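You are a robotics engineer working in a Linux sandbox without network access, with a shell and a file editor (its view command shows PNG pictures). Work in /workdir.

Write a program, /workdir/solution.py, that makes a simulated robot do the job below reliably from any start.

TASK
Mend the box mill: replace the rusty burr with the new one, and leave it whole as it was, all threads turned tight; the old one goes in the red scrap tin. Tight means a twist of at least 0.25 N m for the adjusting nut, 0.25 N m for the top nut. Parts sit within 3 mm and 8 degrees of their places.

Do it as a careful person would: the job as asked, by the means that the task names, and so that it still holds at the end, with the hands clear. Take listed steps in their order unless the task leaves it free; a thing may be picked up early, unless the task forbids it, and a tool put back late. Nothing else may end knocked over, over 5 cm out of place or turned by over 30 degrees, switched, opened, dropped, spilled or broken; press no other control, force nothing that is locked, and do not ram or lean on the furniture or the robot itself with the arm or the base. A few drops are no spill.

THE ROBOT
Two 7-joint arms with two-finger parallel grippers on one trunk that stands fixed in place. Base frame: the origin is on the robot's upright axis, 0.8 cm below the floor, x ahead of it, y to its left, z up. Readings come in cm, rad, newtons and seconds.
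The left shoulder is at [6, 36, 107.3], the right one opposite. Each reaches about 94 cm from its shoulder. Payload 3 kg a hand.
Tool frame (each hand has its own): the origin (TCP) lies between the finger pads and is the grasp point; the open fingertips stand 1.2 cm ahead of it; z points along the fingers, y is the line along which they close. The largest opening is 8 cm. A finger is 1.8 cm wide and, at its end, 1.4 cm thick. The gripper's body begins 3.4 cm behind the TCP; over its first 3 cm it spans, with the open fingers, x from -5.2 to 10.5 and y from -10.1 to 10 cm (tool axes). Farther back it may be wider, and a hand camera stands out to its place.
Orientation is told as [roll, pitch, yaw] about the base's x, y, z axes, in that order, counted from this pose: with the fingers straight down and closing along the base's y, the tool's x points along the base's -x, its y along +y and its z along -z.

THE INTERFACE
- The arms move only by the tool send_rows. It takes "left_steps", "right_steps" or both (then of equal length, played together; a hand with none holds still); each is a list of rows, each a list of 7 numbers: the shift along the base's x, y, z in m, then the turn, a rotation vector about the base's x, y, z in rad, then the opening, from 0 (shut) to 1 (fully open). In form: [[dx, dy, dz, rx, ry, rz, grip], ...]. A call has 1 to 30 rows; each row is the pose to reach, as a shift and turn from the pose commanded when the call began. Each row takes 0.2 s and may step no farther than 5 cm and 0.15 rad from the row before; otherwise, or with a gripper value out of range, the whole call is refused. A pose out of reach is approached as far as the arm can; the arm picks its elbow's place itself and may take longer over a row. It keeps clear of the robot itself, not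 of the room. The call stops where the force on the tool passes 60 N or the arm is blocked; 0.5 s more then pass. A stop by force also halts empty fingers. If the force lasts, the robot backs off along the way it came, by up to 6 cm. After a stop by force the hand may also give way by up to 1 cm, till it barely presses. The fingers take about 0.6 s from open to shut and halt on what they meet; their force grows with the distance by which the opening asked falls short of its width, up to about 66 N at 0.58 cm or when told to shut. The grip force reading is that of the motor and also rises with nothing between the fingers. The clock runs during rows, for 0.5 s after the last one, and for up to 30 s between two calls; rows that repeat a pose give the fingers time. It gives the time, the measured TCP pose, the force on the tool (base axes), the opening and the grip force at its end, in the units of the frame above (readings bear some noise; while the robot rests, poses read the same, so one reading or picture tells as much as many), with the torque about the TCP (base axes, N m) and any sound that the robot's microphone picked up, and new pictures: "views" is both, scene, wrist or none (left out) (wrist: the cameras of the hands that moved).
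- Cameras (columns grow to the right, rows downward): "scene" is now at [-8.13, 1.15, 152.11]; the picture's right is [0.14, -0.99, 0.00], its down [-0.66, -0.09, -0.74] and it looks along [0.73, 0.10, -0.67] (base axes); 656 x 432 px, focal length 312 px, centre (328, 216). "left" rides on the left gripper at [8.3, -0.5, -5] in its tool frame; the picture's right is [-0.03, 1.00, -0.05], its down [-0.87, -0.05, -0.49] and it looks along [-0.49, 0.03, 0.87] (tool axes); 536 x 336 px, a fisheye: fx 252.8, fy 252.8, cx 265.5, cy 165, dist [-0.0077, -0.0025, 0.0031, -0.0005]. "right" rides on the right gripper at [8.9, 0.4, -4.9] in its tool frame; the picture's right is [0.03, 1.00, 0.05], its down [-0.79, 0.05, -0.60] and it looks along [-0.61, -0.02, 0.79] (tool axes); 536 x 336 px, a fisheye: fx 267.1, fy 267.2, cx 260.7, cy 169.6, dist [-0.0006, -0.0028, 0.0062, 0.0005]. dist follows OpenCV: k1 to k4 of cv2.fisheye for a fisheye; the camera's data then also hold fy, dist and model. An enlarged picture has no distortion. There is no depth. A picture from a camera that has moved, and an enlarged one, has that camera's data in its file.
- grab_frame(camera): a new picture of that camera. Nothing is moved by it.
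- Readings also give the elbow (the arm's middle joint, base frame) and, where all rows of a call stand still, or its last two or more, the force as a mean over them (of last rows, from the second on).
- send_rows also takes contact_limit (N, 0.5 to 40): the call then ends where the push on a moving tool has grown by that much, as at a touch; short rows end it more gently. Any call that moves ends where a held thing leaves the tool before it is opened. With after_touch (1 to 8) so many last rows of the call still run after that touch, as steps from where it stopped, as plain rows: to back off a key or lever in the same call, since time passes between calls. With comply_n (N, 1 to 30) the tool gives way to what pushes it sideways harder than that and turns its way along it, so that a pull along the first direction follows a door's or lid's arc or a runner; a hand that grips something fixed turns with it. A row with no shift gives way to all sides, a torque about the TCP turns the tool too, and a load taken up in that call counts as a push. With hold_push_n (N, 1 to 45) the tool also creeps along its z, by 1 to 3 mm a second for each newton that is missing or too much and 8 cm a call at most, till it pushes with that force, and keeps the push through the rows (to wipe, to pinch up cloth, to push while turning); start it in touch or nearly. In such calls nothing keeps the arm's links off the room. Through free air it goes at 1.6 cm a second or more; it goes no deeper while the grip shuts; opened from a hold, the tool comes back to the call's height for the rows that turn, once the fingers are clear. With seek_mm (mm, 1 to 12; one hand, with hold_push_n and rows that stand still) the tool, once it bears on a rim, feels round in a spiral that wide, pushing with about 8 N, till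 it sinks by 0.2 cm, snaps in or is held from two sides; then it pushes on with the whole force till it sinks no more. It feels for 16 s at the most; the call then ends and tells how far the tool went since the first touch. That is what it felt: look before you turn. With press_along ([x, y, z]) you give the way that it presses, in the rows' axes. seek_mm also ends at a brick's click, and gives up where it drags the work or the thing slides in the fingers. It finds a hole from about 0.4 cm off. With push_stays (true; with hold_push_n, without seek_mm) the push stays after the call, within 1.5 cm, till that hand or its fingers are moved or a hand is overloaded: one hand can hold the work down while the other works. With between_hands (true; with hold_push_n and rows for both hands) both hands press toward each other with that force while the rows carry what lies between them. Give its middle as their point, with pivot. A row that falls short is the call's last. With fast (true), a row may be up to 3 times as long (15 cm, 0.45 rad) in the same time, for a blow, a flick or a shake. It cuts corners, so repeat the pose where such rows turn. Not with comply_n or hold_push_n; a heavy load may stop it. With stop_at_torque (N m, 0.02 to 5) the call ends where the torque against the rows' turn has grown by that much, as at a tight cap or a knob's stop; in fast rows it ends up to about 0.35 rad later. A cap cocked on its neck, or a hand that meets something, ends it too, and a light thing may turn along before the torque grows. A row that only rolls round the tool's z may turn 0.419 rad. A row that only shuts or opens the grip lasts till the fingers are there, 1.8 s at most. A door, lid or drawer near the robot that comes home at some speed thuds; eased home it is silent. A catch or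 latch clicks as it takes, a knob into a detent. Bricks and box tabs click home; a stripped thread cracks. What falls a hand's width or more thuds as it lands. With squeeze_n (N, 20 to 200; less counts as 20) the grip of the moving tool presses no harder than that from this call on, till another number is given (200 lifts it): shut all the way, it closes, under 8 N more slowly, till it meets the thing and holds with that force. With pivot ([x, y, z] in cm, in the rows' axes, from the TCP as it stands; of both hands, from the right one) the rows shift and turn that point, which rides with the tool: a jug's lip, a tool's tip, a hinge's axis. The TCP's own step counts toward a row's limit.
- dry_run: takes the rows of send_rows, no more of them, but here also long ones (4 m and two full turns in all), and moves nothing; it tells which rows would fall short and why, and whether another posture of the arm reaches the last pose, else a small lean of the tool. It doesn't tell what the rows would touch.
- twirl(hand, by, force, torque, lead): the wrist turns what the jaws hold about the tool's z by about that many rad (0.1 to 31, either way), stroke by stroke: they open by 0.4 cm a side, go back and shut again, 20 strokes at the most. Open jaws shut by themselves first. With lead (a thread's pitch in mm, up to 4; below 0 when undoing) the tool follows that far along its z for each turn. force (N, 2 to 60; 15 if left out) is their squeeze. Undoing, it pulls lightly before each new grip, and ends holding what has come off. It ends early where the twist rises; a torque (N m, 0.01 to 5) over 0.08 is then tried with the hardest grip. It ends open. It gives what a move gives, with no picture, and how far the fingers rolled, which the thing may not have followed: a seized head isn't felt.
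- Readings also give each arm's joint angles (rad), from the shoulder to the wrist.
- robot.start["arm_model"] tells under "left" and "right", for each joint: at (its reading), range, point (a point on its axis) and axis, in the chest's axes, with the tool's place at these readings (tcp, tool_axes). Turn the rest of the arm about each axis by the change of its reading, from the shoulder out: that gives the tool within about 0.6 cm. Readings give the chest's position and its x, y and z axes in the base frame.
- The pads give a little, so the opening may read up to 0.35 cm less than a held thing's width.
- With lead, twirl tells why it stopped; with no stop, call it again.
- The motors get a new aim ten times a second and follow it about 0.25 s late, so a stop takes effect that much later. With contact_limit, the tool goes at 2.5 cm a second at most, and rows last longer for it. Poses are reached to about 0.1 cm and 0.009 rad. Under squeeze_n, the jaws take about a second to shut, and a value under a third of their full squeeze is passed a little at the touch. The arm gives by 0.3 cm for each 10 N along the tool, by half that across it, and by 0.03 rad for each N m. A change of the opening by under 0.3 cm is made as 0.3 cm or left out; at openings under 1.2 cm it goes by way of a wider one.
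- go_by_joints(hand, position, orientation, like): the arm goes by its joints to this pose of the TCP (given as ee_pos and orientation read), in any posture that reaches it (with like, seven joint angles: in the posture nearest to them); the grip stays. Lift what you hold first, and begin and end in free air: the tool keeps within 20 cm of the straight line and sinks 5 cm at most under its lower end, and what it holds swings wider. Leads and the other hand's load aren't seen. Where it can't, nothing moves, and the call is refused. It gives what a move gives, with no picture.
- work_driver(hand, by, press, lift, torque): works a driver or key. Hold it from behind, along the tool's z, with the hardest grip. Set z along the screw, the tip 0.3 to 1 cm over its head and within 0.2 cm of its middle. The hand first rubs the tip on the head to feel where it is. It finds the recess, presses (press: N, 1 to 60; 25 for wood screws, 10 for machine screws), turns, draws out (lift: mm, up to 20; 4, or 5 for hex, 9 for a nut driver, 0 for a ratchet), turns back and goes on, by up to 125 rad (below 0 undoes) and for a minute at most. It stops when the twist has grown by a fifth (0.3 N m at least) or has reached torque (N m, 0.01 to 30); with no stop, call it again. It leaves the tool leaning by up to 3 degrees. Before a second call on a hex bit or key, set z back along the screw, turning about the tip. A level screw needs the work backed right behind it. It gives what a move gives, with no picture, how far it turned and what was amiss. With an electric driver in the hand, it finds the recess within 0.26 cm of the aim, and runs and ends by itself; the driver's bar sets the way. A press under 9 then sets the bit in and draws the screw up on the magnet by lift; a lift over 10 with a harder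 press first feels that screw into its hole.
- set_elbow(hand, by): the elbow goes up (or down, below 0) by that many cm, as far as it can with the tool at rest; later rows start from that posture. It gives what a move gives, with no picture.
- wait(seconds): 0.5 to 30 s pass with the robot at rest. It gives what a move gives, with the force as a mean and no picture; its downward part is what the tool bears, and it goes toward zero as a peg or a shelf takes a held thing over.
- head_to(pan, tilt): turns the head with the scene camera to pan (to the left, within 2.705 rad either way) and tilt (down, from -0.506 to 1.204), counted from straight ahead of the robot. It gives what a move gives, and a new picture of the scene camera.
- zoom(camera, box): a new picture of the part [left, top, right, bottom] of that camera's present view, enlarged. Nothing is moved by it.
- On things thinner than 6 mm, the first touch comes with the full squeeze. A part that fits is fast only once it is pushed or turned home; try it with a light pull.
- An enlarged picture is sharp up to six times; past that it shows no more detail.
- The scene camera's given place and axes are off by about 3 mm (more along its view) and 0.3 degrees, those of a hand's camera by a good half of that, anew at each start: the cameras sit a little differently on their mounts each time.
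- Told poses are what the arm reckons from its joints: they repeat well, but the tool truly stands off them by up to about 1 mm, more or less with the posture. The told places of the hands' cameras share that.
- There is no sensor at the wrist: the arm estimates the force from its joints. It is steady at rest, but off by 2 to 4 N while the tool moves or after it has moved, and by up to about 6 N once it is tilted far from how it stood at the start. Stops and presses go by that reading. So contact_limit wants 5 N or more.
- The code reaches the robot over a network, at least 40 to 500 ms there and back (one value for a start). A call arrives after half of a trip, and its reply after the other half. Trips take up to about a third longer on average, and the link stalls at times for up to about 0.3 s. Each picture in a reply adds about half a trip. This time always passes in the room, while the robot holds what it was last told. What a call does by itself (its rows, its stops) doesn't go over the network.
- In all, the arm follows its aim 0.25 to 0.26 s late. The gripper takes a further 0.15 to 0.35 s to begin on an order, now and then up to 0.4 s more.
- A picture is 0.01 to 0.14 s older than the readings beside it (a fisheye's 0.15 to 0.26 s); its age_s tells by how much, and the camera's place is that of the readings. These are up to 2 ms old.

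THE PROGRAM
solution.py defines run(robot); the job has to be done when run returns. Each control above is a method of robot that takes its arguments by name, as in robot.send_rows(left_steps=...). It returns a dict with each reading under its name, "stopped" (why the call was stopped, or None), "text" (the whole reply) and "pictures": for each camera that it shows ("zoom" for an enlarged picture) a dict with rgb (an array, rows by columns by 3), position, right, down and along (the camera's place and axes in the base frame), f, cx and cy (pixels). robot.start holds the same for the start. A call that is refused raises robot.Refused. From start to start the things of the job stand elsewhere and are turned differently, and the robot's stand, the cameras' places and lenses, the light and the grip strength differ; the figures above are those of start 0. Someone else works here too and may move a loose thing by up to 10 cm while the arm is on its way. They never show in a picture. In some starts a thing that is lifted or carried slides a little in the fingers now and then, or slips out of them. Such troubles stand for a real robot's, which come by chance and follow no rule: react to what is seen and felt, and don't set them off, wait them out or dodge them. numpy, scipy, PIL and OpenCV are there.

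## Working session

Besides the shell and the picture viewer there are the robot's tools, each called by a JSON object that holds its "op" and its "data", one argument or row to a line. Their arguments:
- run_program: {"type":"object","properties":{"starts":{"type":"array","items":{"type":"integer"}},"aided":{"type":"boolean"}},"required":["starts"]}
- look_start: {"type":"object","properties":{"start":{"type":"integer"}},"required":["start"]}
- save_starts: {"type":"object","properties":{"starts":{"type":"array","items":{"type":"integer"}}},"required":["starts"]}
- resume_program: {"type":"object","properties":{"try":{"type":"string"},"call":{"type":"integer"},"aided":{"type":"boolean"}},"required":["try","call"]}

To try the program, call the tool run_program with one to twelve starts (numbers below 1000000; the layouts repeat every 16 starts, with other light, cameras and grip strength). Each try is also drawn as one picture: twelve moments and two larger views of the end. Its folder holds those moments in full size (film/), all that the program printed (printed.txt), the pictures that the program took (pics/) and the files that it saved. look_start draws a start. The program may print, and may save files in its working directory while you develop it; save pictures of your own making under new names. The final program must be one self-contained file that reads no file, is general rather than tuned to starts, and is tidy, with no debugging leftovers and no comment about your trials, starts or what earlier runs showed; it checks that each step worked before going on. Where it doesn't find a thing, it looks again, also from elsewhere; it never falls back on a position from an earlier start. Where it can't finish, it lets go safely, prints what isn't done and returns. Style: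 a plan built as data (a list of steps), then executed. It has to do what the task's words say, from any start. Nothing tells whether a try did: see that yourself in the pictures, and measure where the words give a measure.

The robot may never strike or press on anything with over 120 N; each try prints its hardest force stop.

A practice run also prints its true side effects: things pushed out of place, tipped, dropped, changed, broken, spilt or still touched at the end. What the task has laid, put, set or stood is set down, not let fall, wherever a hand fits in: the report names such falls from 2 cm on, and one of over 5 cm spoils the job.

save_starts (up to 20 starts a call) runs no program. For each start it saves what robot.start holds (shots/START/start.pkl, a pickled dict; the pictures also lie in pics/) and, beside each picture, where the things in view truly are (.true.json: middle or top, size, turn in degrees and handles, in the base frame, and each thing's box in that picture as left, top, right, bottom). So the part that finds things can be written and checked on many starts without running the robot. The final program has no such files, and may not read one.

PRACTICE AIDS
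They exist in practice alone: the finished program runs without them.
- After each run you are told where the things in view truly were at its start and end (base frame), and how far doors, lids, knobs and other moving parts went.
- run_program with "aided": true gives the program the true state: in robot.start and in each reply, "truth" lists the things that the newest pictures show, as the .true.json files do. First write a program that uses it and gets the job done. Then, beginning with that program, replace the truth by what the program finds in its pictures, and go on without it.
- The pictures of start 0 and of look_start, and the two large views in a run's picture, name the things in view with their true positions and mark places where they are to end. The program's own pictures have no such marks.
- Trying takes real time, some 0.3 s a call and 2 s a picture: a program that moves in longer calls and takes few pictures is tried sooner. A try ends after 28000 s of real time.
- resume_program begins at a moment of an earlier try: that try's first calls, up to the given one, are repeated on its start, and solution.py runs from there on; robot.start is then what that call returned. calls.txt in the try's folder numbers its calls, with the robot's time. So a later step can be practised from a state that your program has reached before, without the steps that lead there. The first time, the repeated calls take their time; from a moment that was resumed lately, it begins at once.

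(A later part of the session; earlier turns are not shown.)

{"op": "run_program", "data": {
  "starts": [96,98,99,101,103,104,105,106,108,110,111,112],
  "aided": true
}}

```text
start 96: the program ran to its end; ended at 983 s after 362 calls; force stops 0; side effects: none; picture: runs/034_start96/film.png
truly, at the start (base frame, cm): wooden box mill middle [63.5, 18.1, 86.3], turned -88.0 degrees; new burr middle [58.8, 7.3, 79.8], turned 25.0 degrees; mill bridge middle [64.0, 18.1, 90.5], turned -88.0 degrees; box mill handle middle [64.1, 14.0, 93.8], turned -87.0 degrees; adjusting nut middle [64.0, 18.1, 91.5], turned -88.0 degrees; top nut middle [64.0, 18.1, 94.8], turned 163.0 degrees; rusty burr middle [64.0, 18.1, 88.1], turned -88.0 degrees; red scrap tin top [65.9, -10.7, 78.4], turned 123.0 degrees; red scrap tin middle [65.9, -10.7, 78.8], turned 33.0 degrees; measure button middle [47.8, 52.8, 79.8], slid to -0.0 (shut 0.0, open 0.3); bottle stopper middle [84.0, 48.1, 106.7], turned 66.0 degrees; wire bail middle [84.0, 48.1, 106.1], turned to 0.0 degrees (shut 0.0, open 115.0)
truly, at the end (base frame, cm): wooden box mill middle [63.5, 18.1, 86.3], turned -88.0 degrees; new burr middle [64.0, 18.1, 88.1], turned -74.0 degrees; mill bridge middle [64.0, 18.1, 90.5], turned -87.0 degrees; box mill handle middle [64.4, 14.2, 94.2], turned -84.0 degrees; adjusting nut middle [64.0, 18.1, 91.5], turned 62.0 degrees; top nut middle [64.0, 18.1, 94.4], turned 36.0 degrees; rusty burr middle [66.0, -10.8, 80.2], turned -108.0 degrees; red scrap tin top [65.9, -10.8, 78.4], turned 123.0 degrees; measure button middle [47.8, 52.8, 79.8], slid to -0.0 (shut 0.0, open 0.3); laser measure middle [49.3, 54.0, 78.2], turned 38.0 degrees
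truly, parts that move: measure button slides from 0 (shut) to 3 (open) mm: -0 at the start, -0 to -0 on the way, -0 at the end; wire bail turns from 0 (shut) to 115 (open) degrees: 0 at the start, 0 to 0 on the way, 0 at the end
take off the adjusting nut: the part slipped out of the fingers
The adjusting nut took a twist of 0.60 N m.
The top nut took a twist of 0.56 N m.
The mill is mended.
t 983 calls 362 zooms 56 real 1957 cpu 43

start 98: the program ran to its end; ended at 851 s after 373 calls; force stops 0; side effects: none; picture: runs/034_start98/film.png
truly, at the start (base frame, cm): wooden box mill middle [73.1, 6.7, 84.1], turned -71.0 degrees; new burr middle [58.2, 3.6, 78.0], turned 92.0 degrees; mill bridge middle [73.5, 6.8, 87.9], turned -71.0 degrees; box mill handle middle [74.7, 3.3, 91.3], turned -71.0 degrees; adjusting nut middle [73.5, 6.8, 88.9], turned -71.0 degrees; top nut middle [73.5, 6.8, 91.7], turned 25.0 degrees; rusty burr middle [73.5, 6.8, 85.7], turned -71.0 degrees; red scrap tin top [65.1, -13.9, 76.7], turned -67.0 degrees; red scrap tin middle [65.1, -13.9, 77.1], turned -157.0 degrees; mending board middle [71.2, 11.8, 75.8], turned -95.0 degrees; orange half middle [88.6, -30.3, 77.8], turned 1.0 degrees; measure button middle [68.6, 50.5, 78.0], slid to -0.0 (shut 0.0, open 0.3); orange half middle [88.7, -36.8, 77.8], turned 1.0 degrees; fruit plate middle [90.5, -33.5, 76.2], turned 1.0 degrees
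truly, at the end (base frame, cm): wooden box mill middle [73.4, 6.7, 84.1], turned -72.0 degrees; new burr middle [73.8, 6.8, 85.7], turned 98.0 degrees; mill bridge middle [73.8, 6.8, 87.9], turned -71.0 degrees; box mill handle middle [75.0, 3.4, 91.4], turned -70.0 degrees; adjusting nut middle [73.8, 6.8, 88.9], turned -3.0 degrees; top nut middle [73.8, 6.8, 91.6], turned -90.0 degrees; rusty burr middle [65.4, -13.8, 78.3], turned -76.0 degrees; red scrap tin top [65.2, -13.9, 76.7], turned -67.0 degrees
truly, parts that move: measure button slides from 0 (shut) to 3 (open) mm: -0 at the start, -0 to -0 on the way, -0 at the end; wire bail turns from 0 (shut) to 115 (open) degrees: 0 at the start, 0 to 0 on the way, 0 at the end
The adjusting nut took a twist of 0.74 N m.
The top nut took a twist of 0.42 N m.
The mill is mended.
t 851 calls 373 zooms 55 real 1817 cpu 41

start 99: the program ran to its end; ended at 987 s after 419 calls; force stops 0; side effects: none; picture: runs/034_start99/film.png
truly, at the start (base frame, cm): wooden box mill middle [79.7, -5.8, 84.4], turned -125.0 degrees; new burr middle [65.0, -16.6, 78.1], turned -160.0 degrees; mill bridge middle [80.1, -6.0, 88.4], turned -125.0 degrees; box mill handle middle [77.8, -9.2, 91.7], turned -125.0 degrees; adjusting nut middle [80.1, -6.0, 89.4], turned -125.0 degrees; top nut middle [80.1, -6.0, 92.3], turned -77.0 degrees; rusty burr middle [80.1, -6.0, 86.1], turned -125.0 degrees; red scrap tin top [64.0, -33.7, 76.8], turned -146.0 degrees; red scrap tin middle [64.0, -33.7, 77.2], turned 124.0 degrees
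truly, at the end (base frame, cm): wooden box mill middle [76.3, -7.3, 84.4], turned -139.0 degrees; new burr middle [76.6, -7.6, 86.1], turned -146.0 degrees; mill bridge middle [76.7, -7.6, 88.4], turned -139.0 degrees; box mill handle middle [73.8, -10.1, 91.9], turned -140.0 degrees; adjusting nut middle [76.6, -7.7, 89.4], turned 16.0 degrees; top nut middle [76.6, -7.7, 92.2], turned -60.0 degrees; rusty burr middle [64.1, -33.7, 78.5], turned -161.0 degrees; red scrap tin top [64.0, -33.7, 76.8], turned -146.0 degrees
truly, parts that move: measure button slides from 0 (shut) to 3 (open) mm: -0 at the start, -0 to -0 on the way, -0 at the end
The adjusting nut took a twist of 0.66 N m.
The top nut took a twist of 0.37 N m.
The mill is mended.
t 986 calls 419 zooms 61 real 2234 cpu 51

start 101: the program ran to its end; ended at 806 s after 365 calls; force stops 0; side effects: none; picture: runs/034_start101/film.png
truly, at the start (base frame, cm): wooden box mill middle [58.4, 21.3, 83.9], turned -56.0 degrees; new burr middle [63.2, 5.7, 77.9], turned -10.0 degrees; mill bridge middle [58.7, 21.5, 87.7], turned -56.0 degrees; box mill handle middle [60.7, 18.6, 91.0], turned -56.0 degrees; adjusting nut middle [58.7, 21.5, 88.6], turned -56.0 degrees; top nut middle [58.7, 21.5, 91.3], turned 19.0 degrees; rusty burr middle [58.7, 21.5, 85.5], turned -56.0 degrees; red scrap tin top [70.0, -1.8, 76.7], turned 93.0 degrees; red scrap tin middle [70.0, -1.8, 77.2], turned 3.0 degrees; orange half middle [87.9, -21.8, 77.9], turned -16.0 degrees; orange half middle [89.8, -15.2, 77.9], turned -15.0 degrees; fruit plate middle [90.8, -19.0, 76.3], turned -16.0 degrees; orange half middle [94.6, -20.1, 78.0], turned -16.0 degrees
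truly, at the end (base frame, cm): wooden box mill middle [58.3, 20.9, 83.9], turned -58.0 degrees; new burr middle [58.7, 21.1, 85.5], turned -130.0 degrees; mill bridge middle [58.7, 21.1, 87.7], turned -58.0 degrees; box mill handle middle [60.8, 18.3, 91.0], turned -55.0 degrees; adjusting nut middle [58.7, 21.2, 88.6], turned -51.0 degrees; top nut middle [58.7, 21.2, 91.2], turned 128.0 degrees; rusty burr middle [70.1, -1.7, 78.4], turned 9.0 degrees; red scrap tin top [70.0, -1.8, 76.7], turned 93.0 degrees; measure button middle [54.6, 60.2, 78.0], slid to -0.0 (shut 0.0, open 0.3); laser measure middle [56.0, 61.2, 76.5], turned 36.0 degrees
truly, parts that move: measure button slides from 0 (shut) to 3 (open) mm: -0 at the start, -0 to -0 on the way, -0 at the end; wire bail turns from 0 (shut) to 115 (open) degrees: 0 at the start, 0 to 0 on the way, 0 at the end
The adjusting nut took a twist of 0.55 N m.
The top nut took a twist of 0.45 N m.
The mill is mended.
t 806 calls 365 zooms 58 real 1613 cpu 44

start 103: the program ran to its end; ended at 873 s after 338 calls; force stops 0; side effects: none; picture: runs/034_start103/film.png
truly, at the start (base frame, cm): wooden box mill middle [61.2, 29.1, 84.6], turned -77.0 degrees; new burr middle [57.7, 9.1, 78.4], turned 120.0 degrees; mill bridge middle [61.6, 29.2, 88.4], turned -77.0 degrees; box mill handle middle [62.5, 25.5, 91.7], turned -77.0 degrees; adjusting nut middle [61.6, 29.2, 89.4], turned -77.0 degrees; top nut middle [61.6, 29.2, 92.3], turned 10.0 degrees; rusty burr middle [61.6, 29.2, 86.2], turned -77.0 degrees; red scrap tin top [62.0, -1.5, 77.1], turned -148.0 degrees; red scrap tin middle [62.0, -1.5, 77.6], turned 122.0 degrees; mending board middle [65.4, 23.6,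 76.1], turned -82.0 degrees; measure button middle [49.5, 63.3, 78.4], slid to -0.0 (shut 0.0, open 0.3)
truly, at the end (base frame, cm): wooden box mill middle [61.4, 29.2, 84.6], turned -78.0 degrees; new burr middle [61.9, 29.3, 86.2], turned 121.0 degrees; mill bridge middle [61.8, 29.3, 88.4], turned -77.0 degrees; box mill handle middle [62.7, 25.8, 91.9], turned -76.0 degrees; adjusting nut middle [61.8, 29.3, 89.4], turned 119.0 degrees; top nut middle [61.8, 29.3, 92.1], turned 6.0 degrees; rusty burr middle [62.2, -1.4, 78.8], turned -103.0 degrees; red scrap tin top [62.1, -1.5, 77.1], turned -148.0 degrees; measure button middle [49.5, 63.3, 78.4], slid to -0.0 (shut 0.0, open 0.3); laser measure middle [51.2, 62.8, 76.9], turned -16.0 degrees
truly, parts that move: measure button slides from 0 (shut) to 3 (open) mm: -0 at the start, -0 to -0 on the way, -0 at the end; wire bail turns from 0 (shut) to 115 (open) degrees: 0 at the start, 0 to 0 on the way, 0 at the end
The adjusting nut took a twist of 0.67 N m.
The top nut took a twist of 0.60 N m.
The mill is mended.
t 873 calls 338 zooms 51 real 1766 cpu 39

start 104: the program ran to its end; ended at 870 s after 340 calls; force stops 0; side effects: none; picture: runs/034_start104/film.png
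truly, at the start (base frame, cm): wooden box mill middle [68.0, -3.8, 84.5], turned -68.0 degrees; new burr middle [60.1, -17.1, 78.7], turned 64.0 degrees; mill bridge middle [68.4, -3.6, 88.1], turned -68.0 degrees; box mill handle middle [69.7, -6.9, 91.1], turned -68.0 degrees; adjusting nut middle [68.4, -3.6, 88.9], turned -68.0 degrees; top nut middle [68.4, -3.6, 91.6], turned 28.0 degrees; rusty burr middle [68.4, -3.6, 86.0], turned -68.0 degrees; red scrap tin top [67.3, -29.3, 77.6], turned 106.0 degrees; bottle stopper middle [98.5, 25.2, 107.6], turned 19.0 degrees; red scrap tin middle [67.3, -29.3, 78.0], turned 16.0 degrees; wire bail middle [98.5, 25.2, 107.1], turned to 0.0 degrees (shut 0.0, open 115.0); measure button middle [66.9, 32.4, 79.1], slid to -0.0 (shut 0.0, open 0.3); laser measure middle [68.7, 31.9, 77.5], turned -14.0 degrees; mending board middle [74.1, -7.7, 76.6], turned -96.0 degrees; glass water bottle middle [98.5, 25.2, 91.9], turned 19.0 degrees
truly, at the end (base frame, cm): wooden box mill middle [68.4, -3.6, 84.5], turned -69.0 degrees; new burr middle [68.8, -3.5, 86.0], turned 83.0 degrees; mill bridge middle [68.8, -3.5, 88.0], turned -70.0 degrees; box mill handle middle [70.1, -6.6, 91.3], turned -66.0 degrees; adjusting nut middle [68.8, -3.5, 88.9], turned 86.0 degrees; top nut middle [68.8, -3.5, 91.5], turned -13.0 degrees; rusty burr middle [67.6, -29.2, 79.1], turned -89.0 degrees; red scrap tin top [67.4, -29.3, 77.6], turned 106.0 degrees
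truly, parts that move: wire bail turns from 0 (shut) to 115 (open) degrees: 0 at the start, 0 to 0 on the way, 0 at the end; measure button slides from 0 (shut) to 3 (open) mm: -0 at the start, -0 to -0 on the way, -0 at the end
take off the adjusting nut: the part slipped out of the fingers
The adjusting nut took a twist of 0.56 N m.
The top nut took a twist of 0.51 N m.
The mill is mended.
t 870 calls 340 zooms 53 real 1769 cpu 40

start 105: the program ran to its end; ended at 835 s after 370 calls; force stops 0; side effects: none; picture: runs/034_start105/film.png
truly, at the start (base frame, cm): wooden box mill middle [72.6, 25.9, 84.4], turned -101.0 degrees; new burr middle [67.7, 13.8, 78.5], turned -73.0 degrees; mill bridge middle [73.0, 25.9, 88.0], turned -101.0 degrees; box mill handle middle [72.3, 22.4, 91.3], turned -101.0 degrees; adjusting nut middle [73.0, 25.9, 88.9], turned -101.0 degrees; top nut middle [73.0, 25.9, 91.6], turned -101.0 degrees; rusty burr middle [73.0, 25.9, 85.9], turned -101.0 degrees; red scrap tin top [64.2, 0.3, 77.3], turned 1.0 degrees; measure button middle [60.1, 61.7, 78.7], slid to -0.0 (shut 0.0, open 0.3); laser measure middle [61.9, 61.5, 77.1], turned -4.0 degrees; mending board middle [70.6, 23.4, 76.3], turned -86.0 degrees
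truly, at the end (base frame, cm): wooden box mill middle [72.6, 25.9, 84.4], turned -102.0 degrees; new burr middle [73.0, 25.9, 85.9], turned -131.0 degrees; mill bridge middle [73.1, 25.8, 88.0], turned -101.0 degrees; box mill handle middle [72.3, 22.4, 91.3], turned -102.0 degrees; adjusting nut middle [73.0, 25.8, 88.9], turned 7.0 degrees; top nut middle [73.0, 25.8, 91.6], turned 131.0 degrees; rusty burr middle [64.3, 0.3, 78.9], turned -124.0 degrees; red scrap tin top [64.2, 0.3, 77.3], turned 1.0 degrees; measure button middle [60.1, 61.7, 78.7], slid to -0.0 (shut 0.0, open 0.3); laser measure middle [61.9, 61.5, 77.1], turned -4.0 degrees
truly, parts that move: measure button slides from 0 (shut) to 3 (open) mm: -0 at the start, -0 to -0 on the way, -0 at the end
The adjusting nut took a twist of 0.64 N m.
The top nut took a twist of 0.38 N m.
The mill is mended.
t 834 calls 370 zooms 55 real 1802 cpu 41

start 106: the program ran to its end; ended at 840 s after 372 calls; force stops 0; side effects: none; picture: runs/034_start106/film.png
truly, at the start (base frame, cm): wooden box mill middle [58.0, 44.0, 85.4], turned -57.0 degrees; new burr middle [61.3, 32.7, 79.3], turned 135.0 degrees; mill bridge middle [58.4, 44.2, 89.3], turned -57.0 degrees; box mill handle middle [60.5, 41.0, 92.6], turned -57.0 degrees; adjusting nut middle [58.4, 44.2, 90.3], turned -57.0 degrees; top nut middle [58.4, 44.2, 93.2], turned -41.0 degrees; rusty burr middle [58.4, 44.2, 87.1], turned -57.0 degrees; red scrap tin top [67.1, 8.8, 78.0], turned 143.0 degrees; red scrap tin middle [67.1, 8.8, 78.4], turned 53.0 degrees; measure button middle [51.6, 74.2, 79.5], slid to -0.0 (shut 0.0, open 0.3); mending board middle [62.6, 34.5, 77.0], turned -76.0 degrees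; laser measure middle [53.5, 73.8, 77.9], turned -11.0 degrees; glass water bottle middle [76.9, 71.9, 92.7], turned 55.0 degrees
truly, at the end (base frame, cm): wooden box mill middle [58.2, 44.0, 85.4], turned -57.0 degrees; new burr middle [58.6, 44.3, 87.1], turned 50.0 degrees; mill bridge middle [58.6, 44.2, 89.3], turned -57.0 degrees; box mill handle middle [60.7, 41.2, 92.8], turned -55.0 degrees; adjusting nut middle [58.6, 44.2, 90.3], turned -31.0 degrees; top nut middle [58.6, 44.2, 93.0], turned -11.0 degrees; rusty burr middle [67.2, 8.9, 79.6], turned -86.0 degrees; red scrap tin top [67.1, 8.8, 78.0], turned 143.0 degrees; measure button middle [51.6, 74.2, 79.5], slid to -0.0 (shut 0.0, open 0.3)
truly, parts that move: measure button slides from 0 (shut) to 3 (open) mm: -0 at the start, -0 to -0 on the way, -0 at the end
put on the bridge: the fingers did not close on the bridge
put on the adjusting nut: the part slipped out of the fingers
The adjusting nut took a twist of 0.65 N m.
The top nut took a twist of 0.60 N m.
The mill is mended.
t 840 calls 372 zooms 59 real 1982 cpu 43

start 108: the program ran to its end; ended at 925 s after 409 calls; force stops 0; side effects: none; picture: runs/034_start108/film.png
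truly, at the start (base frame, cm): wooden box mill middle [74.2, 14.0, 84.7], turned -106.0 degrees; new burr middle [65.2, -6.0, 78.8], turned -121.0 degrees; mill bridge middle [74.6, 13.9, 88.4], turned -106.0 degrees; box mill handle middle [73.6, 10.4, 91.5], turned -106.0 degrees; adjusting nut middle [74.6, 13.9, 89.3], turned -106.0 degrees; top nut middle [74.6, 13.9, 92.2], turned 50.0 degrees; rusty burr middle [74.6, 13.9, 86.3], turned -106.0 degrees; red scrap tin top [73.7, -11.7, 77.6], turned 128.0 degrees; red scrap tin middle [73.7, -11.7, 78.0], turned 38.0 degrees; measure button middle [62.7, 54.9, 78.8], slid to -0.0 (shut 0.0, open 0.3); laser measure middle [64.0, 56.0, 77.4], turned 43.0 degrees
truly, at the end (base frame, cm): wooden box mill middle [74.5, 14.1, 84.7], turned -109.0 degrees; new burr middle [74.9, 13.9, 86.3], turned 171.0 degrees; mill bridge middle [75.0, 14.0, 88.4], turned -109.0 degrees; box mill handle middle [75.4, 10.5, 91.7], turned -81.0 degrees; adjusting nut middle [74.9, 14.0, 89.3], turned 93.0 degrees; top nut middle [74.9, 14.0, 92.0], turned 118.0 degrees; rusty burr middle [73.8, -11.9, 79.2], turned -123.0 degrees; red scrap tin top [73.7, -11.8, 77.6], turned 128.0 degrees; measure button middle [62.7, 54.9, 78.8], slid to -0.0 (shut 0.0, open 0.3); laser measure middle [64.0, 56.0, 77.4], turned 43.0 degrees
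truly, parts that move: measure button slides from 0 (shut) to 3 (open) mm: -0 at the start, -0 to -0 on the way, -0 at the end; wire bail turns from 0 (shut) to 115 (open) degrees: 0 at the start, 0 to 0 on the way, 0 at the end
take off the bridge: the part slipped out of the fingers
The adjusting nut took a twist of 0.60 N m.
put on the top nut: the fingers did not close on the top nut
put on the top nut: the hand met something on its way down
put on the top nut: the hand met something on its way down
put on the top nut: the hand met something on its way down
The top nut took a twist of 0.57 N m.
The mill is mended.
t 925 calls 409 zooms 63 real 1778 cpu 54

start 110: the program ran to its end; ended at 901 s after 350 calls; force stops 0; side effects: none; picture: runs/034_start110/film.png
truly, at the start (base frame, cm): wooden box mill middle [77.1, 20.4, 84.8], turned -108.0 degrees; new burr middle [66.7, -4.9, 78.2], turned 167.0 degrees; mill bridge middle [77.5, 20.2, 89.0], turned -108.0 degrees; box mill handle middle [76.3, 16.4, 92.7], turned -108.0 degrees; adjusting nut middle [77.5, 20.2, 90.0], turned -108.0 degrees; top nut middle [77.5, 20.2, 93.0], turned -108.0 degrees; rusty burr middle [77.5, 20.2, 86.6], turned -108.0 degrees; red scrap tin top [77.9, -10.3, 76.8], turned -169.0 degrees; red scrap tin middle [77.9, -10.3, 77.3], turned 101.0 degrees
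truly, at the end (base frame, cm): wooden box mill middle [77.0, 20.3, 84.8], turned -108.0 degrees; new burr middle [77.4, 20.3, 86.6], turned -174.0 degrees; mill bridge middle [77.4, 20.1, 89.0], turned -108.0 degrees; box mill handle middle [76.4, 16.4, 92.7], turned -106.0 degrees; adjusting nut middle [77.4, 20.2, 90.0], turned -46.0 degrees; top nut middle [77.4, 20.2, 93.0], turned -100.0 degrees; rusty burr middle [78.0, -10.3, 78.6], turned -129.0 degrees; red scrap tin top [77.9, -10.3, 76.8], turned -169.0 degrees; measure button middle [63.4, 57.5, 78.1], slid to -0.0 (shut 0.0, open 0.3)
truly, parts that move: measure button slides from 0 (shut) to 3 (open) mm: -0 at the start, -0 to -0 on the way, -0 at the end; wire bail turns from 0 (shut) to 115 (open) degrees: 0 at the start, 0 to 0 on the way, 0 at the end
The adjusting nut took a twist of 0.60 N m.
The top nut took a twist of 0.57 N m.
The mill is mended.
t 900 calls 350 zooms 51 real 1815 cpu 38

start 111: the program ran to its end; ended at 928 s after 389 calls; force stops 0; side effects: none; picture: runs/034_start111/film.png
truly, at the start (base frame, cm): wooden box mill middle [78.8, 14.1, 85.5], turned -100.0 degrees; new burr middle [64.1, 6.1, 79.3], turned -138.0 degrees; mill bridge middle [79.2, 14.0, 89.4], turned -100.0 degrees; box mill handle middle [78.5, 10.3, 92.8], turned -100.0 degrees; adjusting nut middle [79.2, 14.0, 90.3], turned -100.0 degrees; top nut middle [79.2, 14.0, 93.2], turned 102.0 degrees; rusty burr middle [79.2, 14.0, 87.2], turned -100.0 degrees; red scrap tin top [66.0, -13.4, 78.0], turned -88.0 degrees; red scrap tin middle [66.0, -13.4, 78.4], turned -178.0 degrees; measure button middle [68.2, 49.5, 79.4], slid to -0.0 (shut 0.0, open 0.3);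 wire bail middle [101.4, 33.6, 106.8], turned to 0.0 degrees (shut 0.0, open 115.0); laser measure middle [69.9, 50.1, 77.8], turned 20.0 degrees
truly, at the end (base frame, cm): wooden box mill middle [78.8, 14.2, 85.5], turned -101.0 degrees; new burr middle [79.2, 14.1, 87.2], turned -124.0 degrees; mill bridge middle [79.2, 14.1, 89.4], turned -100.0 degrees; box mill handle middle [78.6, 10.4, 92.9], turned -100.0 degrees; adjusting nut middle [79.2, 14.1, 90.3], turned -174.0 degrees; top nut middle [79.2, 14.1, 93.1], turned 18.0 degrees; rusty burr middle [66.1, -13.4, 79.7], turned -111.0 degrees; red scrap tin top [66.0, -13.4, 78.0], turned -88.0 degrees
truly, parts that move: measure button slides from 0 (shut) to 3 (open) mm: -0 at the start, -0 to -0 on the way, -0 at the end; wire bail turns from 0 (shut) to 115 (open) degrees: 0 at the start, 0 to 0 on the way, 0 at the end
The adjusting nut took a twist of 0.59 N m.
The top nut took a twist of 0.42 N m.
The mill is mended.
t 928 calls 389 zooms 57 real 1988 cpu 45

start 112: the program ran to its end; ended at 931 s after 410 calls; force stops 0; side effects: none; picture: runs/034_start112/film.png
truly, at the start (base frame, cm): wooden box mill middle [62.5, 16.8, 86.3], turned -73.0 degrees; new burr middle [59.4, 5.3, 79.8], turned 20.0 degrees; mill bridge middle [62.9, 16.9, 90.5], turned -73.0 degrees; box mill handle middle [64.2, 13.0, 93.8], turned -73.0 degrees; adjusting nut middle [62.9, 16.9, 91.5], turned -73.0 degrees; top nut middle [62.9, 16.9, 94.8], turned 178.0 degrees; rusty burr middle [63.0, 16.9, 88.1], turned -73.0 degrees; red scrap tin top [65.9, -10.7, 78.4], turned 123.0 degrees; bottle stopper middle [84.0, 48.2, 106.7], turned 66.0 degrees; wire bail middle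 [84.0, 48.2, 106.1], turned to 0.0 degrees (shut 0.0, open 115.0); red scrap tin middle [65.9, -10.7, 78.8], turned 33.0 degrees; glass water bottle middle [84.0, 48.2, 91.8], turned 66.0 degrees; measure button middle [47.8, 52.8, 79.8], slid to -0.0 (shut 0.0, open 0.3); mending board middle [67.6, 15.8, 77.4], turned -78.0 degrees; laser measure middle [49.3, 54.0, 78.2], turned 38.0 degrees
truly, at the end (base frame, cm): wooden box mill middle [62.7, 16.7, 86.3], turned -73.0 degrees; new burr middle [63.2, 16.8, 88.1], turned -164.0 degrees; mill bridge middle [63.2, 16.8, 90.5], turned -73.0 degrees; box mill handle middle [64.3, 13.1, 94.2], turned -73.0 degrees; adjusting nut middle [63.1, 16.8, 91.5], turned -138.0 degrees; top nut middle [63.1, 16.8, 94.4], turned -9.0 degrees; rusty burr middle [66.0, -10.7, 80.2], turned -93.0 degrees; red scrap tin top [66.0, -10.8, 78.4], turned 123.0 degrees; measure button middle [47.8, 52.8, 79.8], slid to -0.0 (shut 0.0, open 0.3); laser measure middle [49.3, 54.0, 78.2], turned 38.0 degrees
truly, parts that move: wire bail turns from 0 (shut) to 115 (open) degrees: 0 at the start, 0 to 0 on the way, 0 at the end; measure button slides from 0 (shut) to 3 (open) mm: -0 at the start, -0 to -0 on the way, -0 at the end
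The adjusting nut took a twist of 0.64 N m.
The top nut took a twist of 0.48 N m.
The mill is mended.
t 930 calls 410 zooms 59 real 1984 cpu 47
```

```bash
cd /workdir && grep -c leant runs/034*/log.txt; grep -v '^    ' runs/034_start108/log.txt | tail -80
```

```text
runs/034_start101/log.txt:0
runs/034_start103/log.txt:0
runs/034_start104/log.txt:0
runs/034_start105/log.txt:0
runs/034_start106/log.txt:0
runs/034_start108/log.txt:0
runs/034_start110/log.txt:0
runs/034_start111/log.txt:0
runs/034_start112/log.txt:0
runs/034_start96/log.txt:0
runs/034_start98/log.txt:0
runs/034_start99/log.txt:0
[185 t427 z31] mill sup 0.85 yaw -106.2 tilt 0.0 err [-0.04 -0.19  0.04] true yaw -106.0 tilt 0 | 0.8
[187 t429 z32] in hand new burr sup 0.66 yaw 114.0 tilt 0.2 err [-0.14  0.02 -0.25] true yaw 173.0 tilt 0 | [-0.24  0.02  0.12] 0.15 0.0
[189 t433 z32] entry new burr true [74.8, 13.9, 93.1] [91.5, 94.7] tilt 0 | 0.1
[192 t440 z32] rest new burr true [74.8, 13.8, 86.3] [84.7, 87.9] tilt 0 | 0.04
[194 t443 z32] == put on the bridge | 
[194 t443 z32] grasp bridge true [76.0, 30.6, 77.7] [77.2, 78.1] tilt 0 | 4.54 [2.95 0.   1.55 0.72] 0.0 0.0
[198 t458 z33] on board bridge sup 0.74 yaw 74.5 tilt 0.0 err [ 0.02  0.04 -0.01] true yaw 74.0 tilt 0 | 0.99 [0.72 0.38 0.74]
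[206 t474 z34] mill sup 0.82 yaw -105.6 tilt 0.0 err [ 0.   -0.04  0.04] true yaw -106.0 tilt 0 | 0.82
[208 t477 z35] in hand bridge sup 0.74 yaw -105.9 tilt 0.2 err [ 0.03 -0.05 -0.07] true yaw -106.0 tilt 0 | [0.02 0.05 0.05] 0.07 0.0
[210 t480 z35] entry bridge true [74.9, 13.9, 91.9] [91.5, 92.4] tilt 0 | 0.03
[213 t487 z35] rest bridge true [74.8, 13.9, 88.4] [88.0, 88.9] tilt 0 | 0.01
[217 t491 z36] mill sup 0.75 yaw -105.5 tilt 0.0 err [0.01 0.09 0.04] true yaw -106.0 tilt 0 | 0.88
[217 t491 z36] on mill bridge sup 0.78 yaw -105.9 tilt 0.2 err [ 0.05  0.01 -0.09] true yaw -106.0 tilt 0 | 
[217 t491 z36] == put on the adjusting nut | 
[217 t491 z36] grasp adjusting nut true [63.6, 37.8, 77.7] [77.2, 78.2] tilt 0 | 4.93 [0.   0.   3.3  0.72] 2.36 0.0
[220 t501 z37] on board adjusting nut sup 0.64 yaw 160.2 tilt 0.0 err [ 0.11 -0.1   0.04] true yaw 86.0 tilt 0 | 0.79 [0.64]
[227 t513 z38] mill sup 0.56 yaw -103.9 tilt 0.0 err [-0.06 -0.02  0.04] true yaw -106.0 tilt 0 | 0.86
[229 t516 z39] in hand adjusting nut sup 0.91 yaw 167.4 tilt 0.3 err [ 0.07 -0.06  0.04] true yaw 93.0 tilt 0 | [0.01 0.02 0.01] 0.02 0.0
[231 t519 z39] entry adjusting nut true [74.7, 13.9, 91.9] [91.4, 92.4] tilt 0 | 0.08
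[234 t524 z39] rest adjusting nut true [74.7, 13.9, 89.9] [89.5, 90.4] tilt 0 | -0.05
[236 t527 z39] == tighten the adjusting nut | 
[238 t529 z40] mill sup 0.63 yaw -104.9 tilt 0.0 err [0.09 0.03 0.04] true yaw -106.0 tilt 0 | 0.85
[257 t598 z41] follow | -103.8 -104.0
[261 t606 z41] twists | [0.6  0.61] 5.0 59.2 3.08 [ 96. -92.]
[262 t606 z42] follow | -108.38 -107.0
[266 t611 z43] mill sup 0.70 yaw -108.1 tilt 0.0 err [0.02 0.03 0.04] true yaw -107.0 tilt 0 | 0.85
[266 t611 z43] on mill adjusting nut sup 0.56 yaw -108.1 tilt 0.0 err [0.   0.02 0.05] true yaw 96.0 tilt 0 | 
[266 t611 z43] == put on the handle | 
[266 t611 z43] grasp handle true [68.1, 31.6, 79.2] [77.2, 81.1] tilt 0 | 4.86 [3.05 0.   1.15 0.72] 0.0 0.0
[269 t621 z44] on board handle sup 0.71 yaw -92.1 tilt 0.0 err [ 0.03 -0.06 -0.02] true yaw -92.0 tilt 0 | 0.8 [0.72 0.71 0.7 ]
[276 t633 z45] mill sup 0.78 yaw -106.4 tilt 0.0 err [ 0.01 -0.06  0.04] true yaw -107.0 tilt 0 | 0.85
[278 t636 z46] in hand handle sup 0.67 yaw -103.6 tilt 0.1 err [ 0.04 -0.05  0.03] true yaw -103.0 tilt 0 | [-0.01  0.03  0.04] 0.04 0.01
[280 t640 z46] entry handle true [74.1, 10.4, 93.4] [91.5, 95.4] tilt 0 | 0.04
[282 t643 z46] rest handle true [74.1, 10.4, 91.7] [89.8, 93.7] tilt 1 | 0.0
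[284 t646 z46] == point the handle as it was | 
[286 t648 z47] mill sup 0.83 yaw -106.4 tilt 0.0 err [0.08 0.09 0.04] true yaw -107.0 tilt 0 | 0.91
[286 t648 z47] on mill handle sup 0.53 yaw -101.9 tilt 4.3 err [0.09 0.05 0.12] true yaw -102.0 tilt 8 | 
[286 t648 z47] on mill handle sup 0.60 yaw -101.9 tilt 8.1 err [ 0.07 -0.04 -0.16] true yaw -102.0 tilt 8 | 
[286 t648 z47] == put on the top nut | 
[286 t648 z47] grasp top nut true [67.2, -1.0, 78.3] [77.2, 79.3] tilt 0 | 4.65 [0.   0.   2.3  0.72] 3.34 0.0
[290 t662 z48] on board top nut sup 0.69 yaw -131.4 tilt 0.0 err [-7.08  1.06 -0.04] true yaw -102.0 tilt 0 | 0.84 [0.69]
[294 t669 z48] TROUBLE the fingers did not close on the top nut / put on the top nut true [76.4, -2.5, 78.3] [77.2, 79.3] tilt 0 | 
[297 t679 z48] == put on the top nut | 
[297 t679 z48] grasp top nut true [76.4, -2.5, 78.3] [77.2, 79.3] tilt 0 | 4.67 [0.   0.   2.3  0.72] 3.34 0.0
[300 t687 z49] on board top nut sup 0.01 yaw -131.4 tilt 0.0 err [-7.87  2.28 -0.04] true yaw -99.0 tilt 0 | 0.0 [0.01]
[303 t696 z50] spots | [ 0.72 76.43 -2.44]
[305 t698 z51] on board top nut sup 0.80 yaw -180.0 tilt 0.0 err [ 0.17  0.18 -0.04] true yaw -99.0 tilt 0 | 1.0 [0.8  0.53 0.55 0.37 0.39 0.57]
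[305 t698 z51] grasp top nut true [76.4, -2.5, 78.3] [77.2, 79.3] tilt 0 | -0.77 [0.   0.   2.3  0.72] 0.0 0.72
[308 t708 z51] TROUBLE the hand met something on its way down / put on the top nut true [76.4, -2.4, 78.3] [77.2, 79.3] tilt 0 | 
[309 t711 z51] == put on the top nut | 
[309 t711 z51] grasp top nut true [76.4, -2.4, 78.3] [77.2, 79.3] tilt 0 | -0.74 [0.   0.   2.3  0.72] 0.0 0.72
[313 t719 z51] TROUBLE the hand met something on its way down / put on the top nut true [76.4, -2.4, 78.3] [77.2, 79.3] tilt 0 | 
[314 t722 z51] == put on the top nut | 
[314 t722 z51] grasp top nut true [76.4, -2.4, 78.3] [77.2, 79.3] tilt 0 | -0.74 [0.   0.   2.3  0.72] 0.0 0.72
[318 t730 z51] TROUBLE the hand met something on its way down / put on the top nut true [76.4, -2.4, 78.3] [77.2, 79.3] tilt 0 | 
[319 t733 z51] == put on the top nut | 
[319 t733 z51] grasp top nut true [76.4, -2.4, 78.3] [77.2, 79.3] tilt 0 | -0.74 [0.   0.   2.3  0.72] 0.0 0.72
[326 t744 z52] on board top nut sup 0.81 yaw -180.0 tilt 0.0 err [-0.01 -0.03 -0.04] true yaw -99.0 tilt 0 | 1.0 [0.81]
[335 t764 z52] set down top nut true [67.2, -2.6, 78.3] [77.2, 79.3] tilt 0 | -0.0
[339 t771 z53] spots | [ 0.75 67.27 -2.56]
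[341 t773 z54] on board top nut sup 0.86 yaw -180.0 tilt 0.0 err [ 0.11 -0.03 -0.04] true yaw -95.0 tilt 0 | 0.98 [0.86 0.57 0.53 0.46 0.42 0.62]
[341 t773 z54] grasp top nut true [67.2, -2.6, 78.3] [77.2, 79.3] tilt 0 | 4.53 [0.   0.   2.3  0.72] 4.32 0.0
[345 t790 z55] on board top nut sup 0.61 yaw -180.0 tilt 0.0 err [ 0.04  0.   -0.04] true yaw -95.0 tilt 0 | 0.9 [0.61]
[352 t803 z56] mill sup 0.65 yaw -108.4 tilt 0.0 err [0.04 0.02 0.04] true yaw -107.0 tilt 0 | 0.8
[354 t806 z57] in hand top nut sup 0.90 yaw 54.6 tilt 2.7 err [ 0.09 -0.04 -0.02] true yaw 140.0 tilt 0 | [-0.07  0.01 -0.01] 0.07 0.05
[357 t810 z57] entry top nut true [74.9, 13.9, 92.6] [91.6, 93.6] tilt 0 | 0.1
[358 t811 z57] rest top nut true [74.9, 13.9, 92.6] [91.6, 93.6] tilt 0 | -0.12
[360 t814 z57] == tighten the top nut | 
[362 t816 z58] mill sup 0.60 yaw -105.8 tilt 0.0 err [ 0.01 -0.08  0.04] true yaw -107.0 tilt 0 | 0.85
[381 t882 z59] follow | -106.9 -107.0
[390 t893 z59] twists | [0.32 0.28 0.33 0.39 0.38 0.08 0.17] 5.09 59.5 2.08 [128. -78.]
[391 t893 z60] follow | -106.9 -107.0
[399 t904 z60] twists | [0.04 0.3  0.33 0.29 0.61 0.53] 5.14 58.7 2.06 [118. -81.]
[400 t904 z61] follow | -110.34 -109.0
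[404 t910 z62] mill sup 0.72 yaw -108.7 tilt 0.0 err [0.02 0.02 0.04] true yaw -109.0 tilt 0 | 0.77
[404 t910 z62] on mill top nut sup 0.58 yaw -108.7 tilt 0.0 err [-0.   -0.01  0.02] true yaw 118.0 tilt 0 | 
[404 t910 z62] == see that the mill stands as it did | 
[404 t910 z62] == see that the rusty burr is still in the tin | 
[406 t916 z63] tin true [73.7, -11.8, 78.0] [77.2, 78.8] tilt 0 | [ 73.81 -11.81  77.26] [ 73.8  -11.84  77.63]
[406 t916 z63] == let go and take the hand away | 
```

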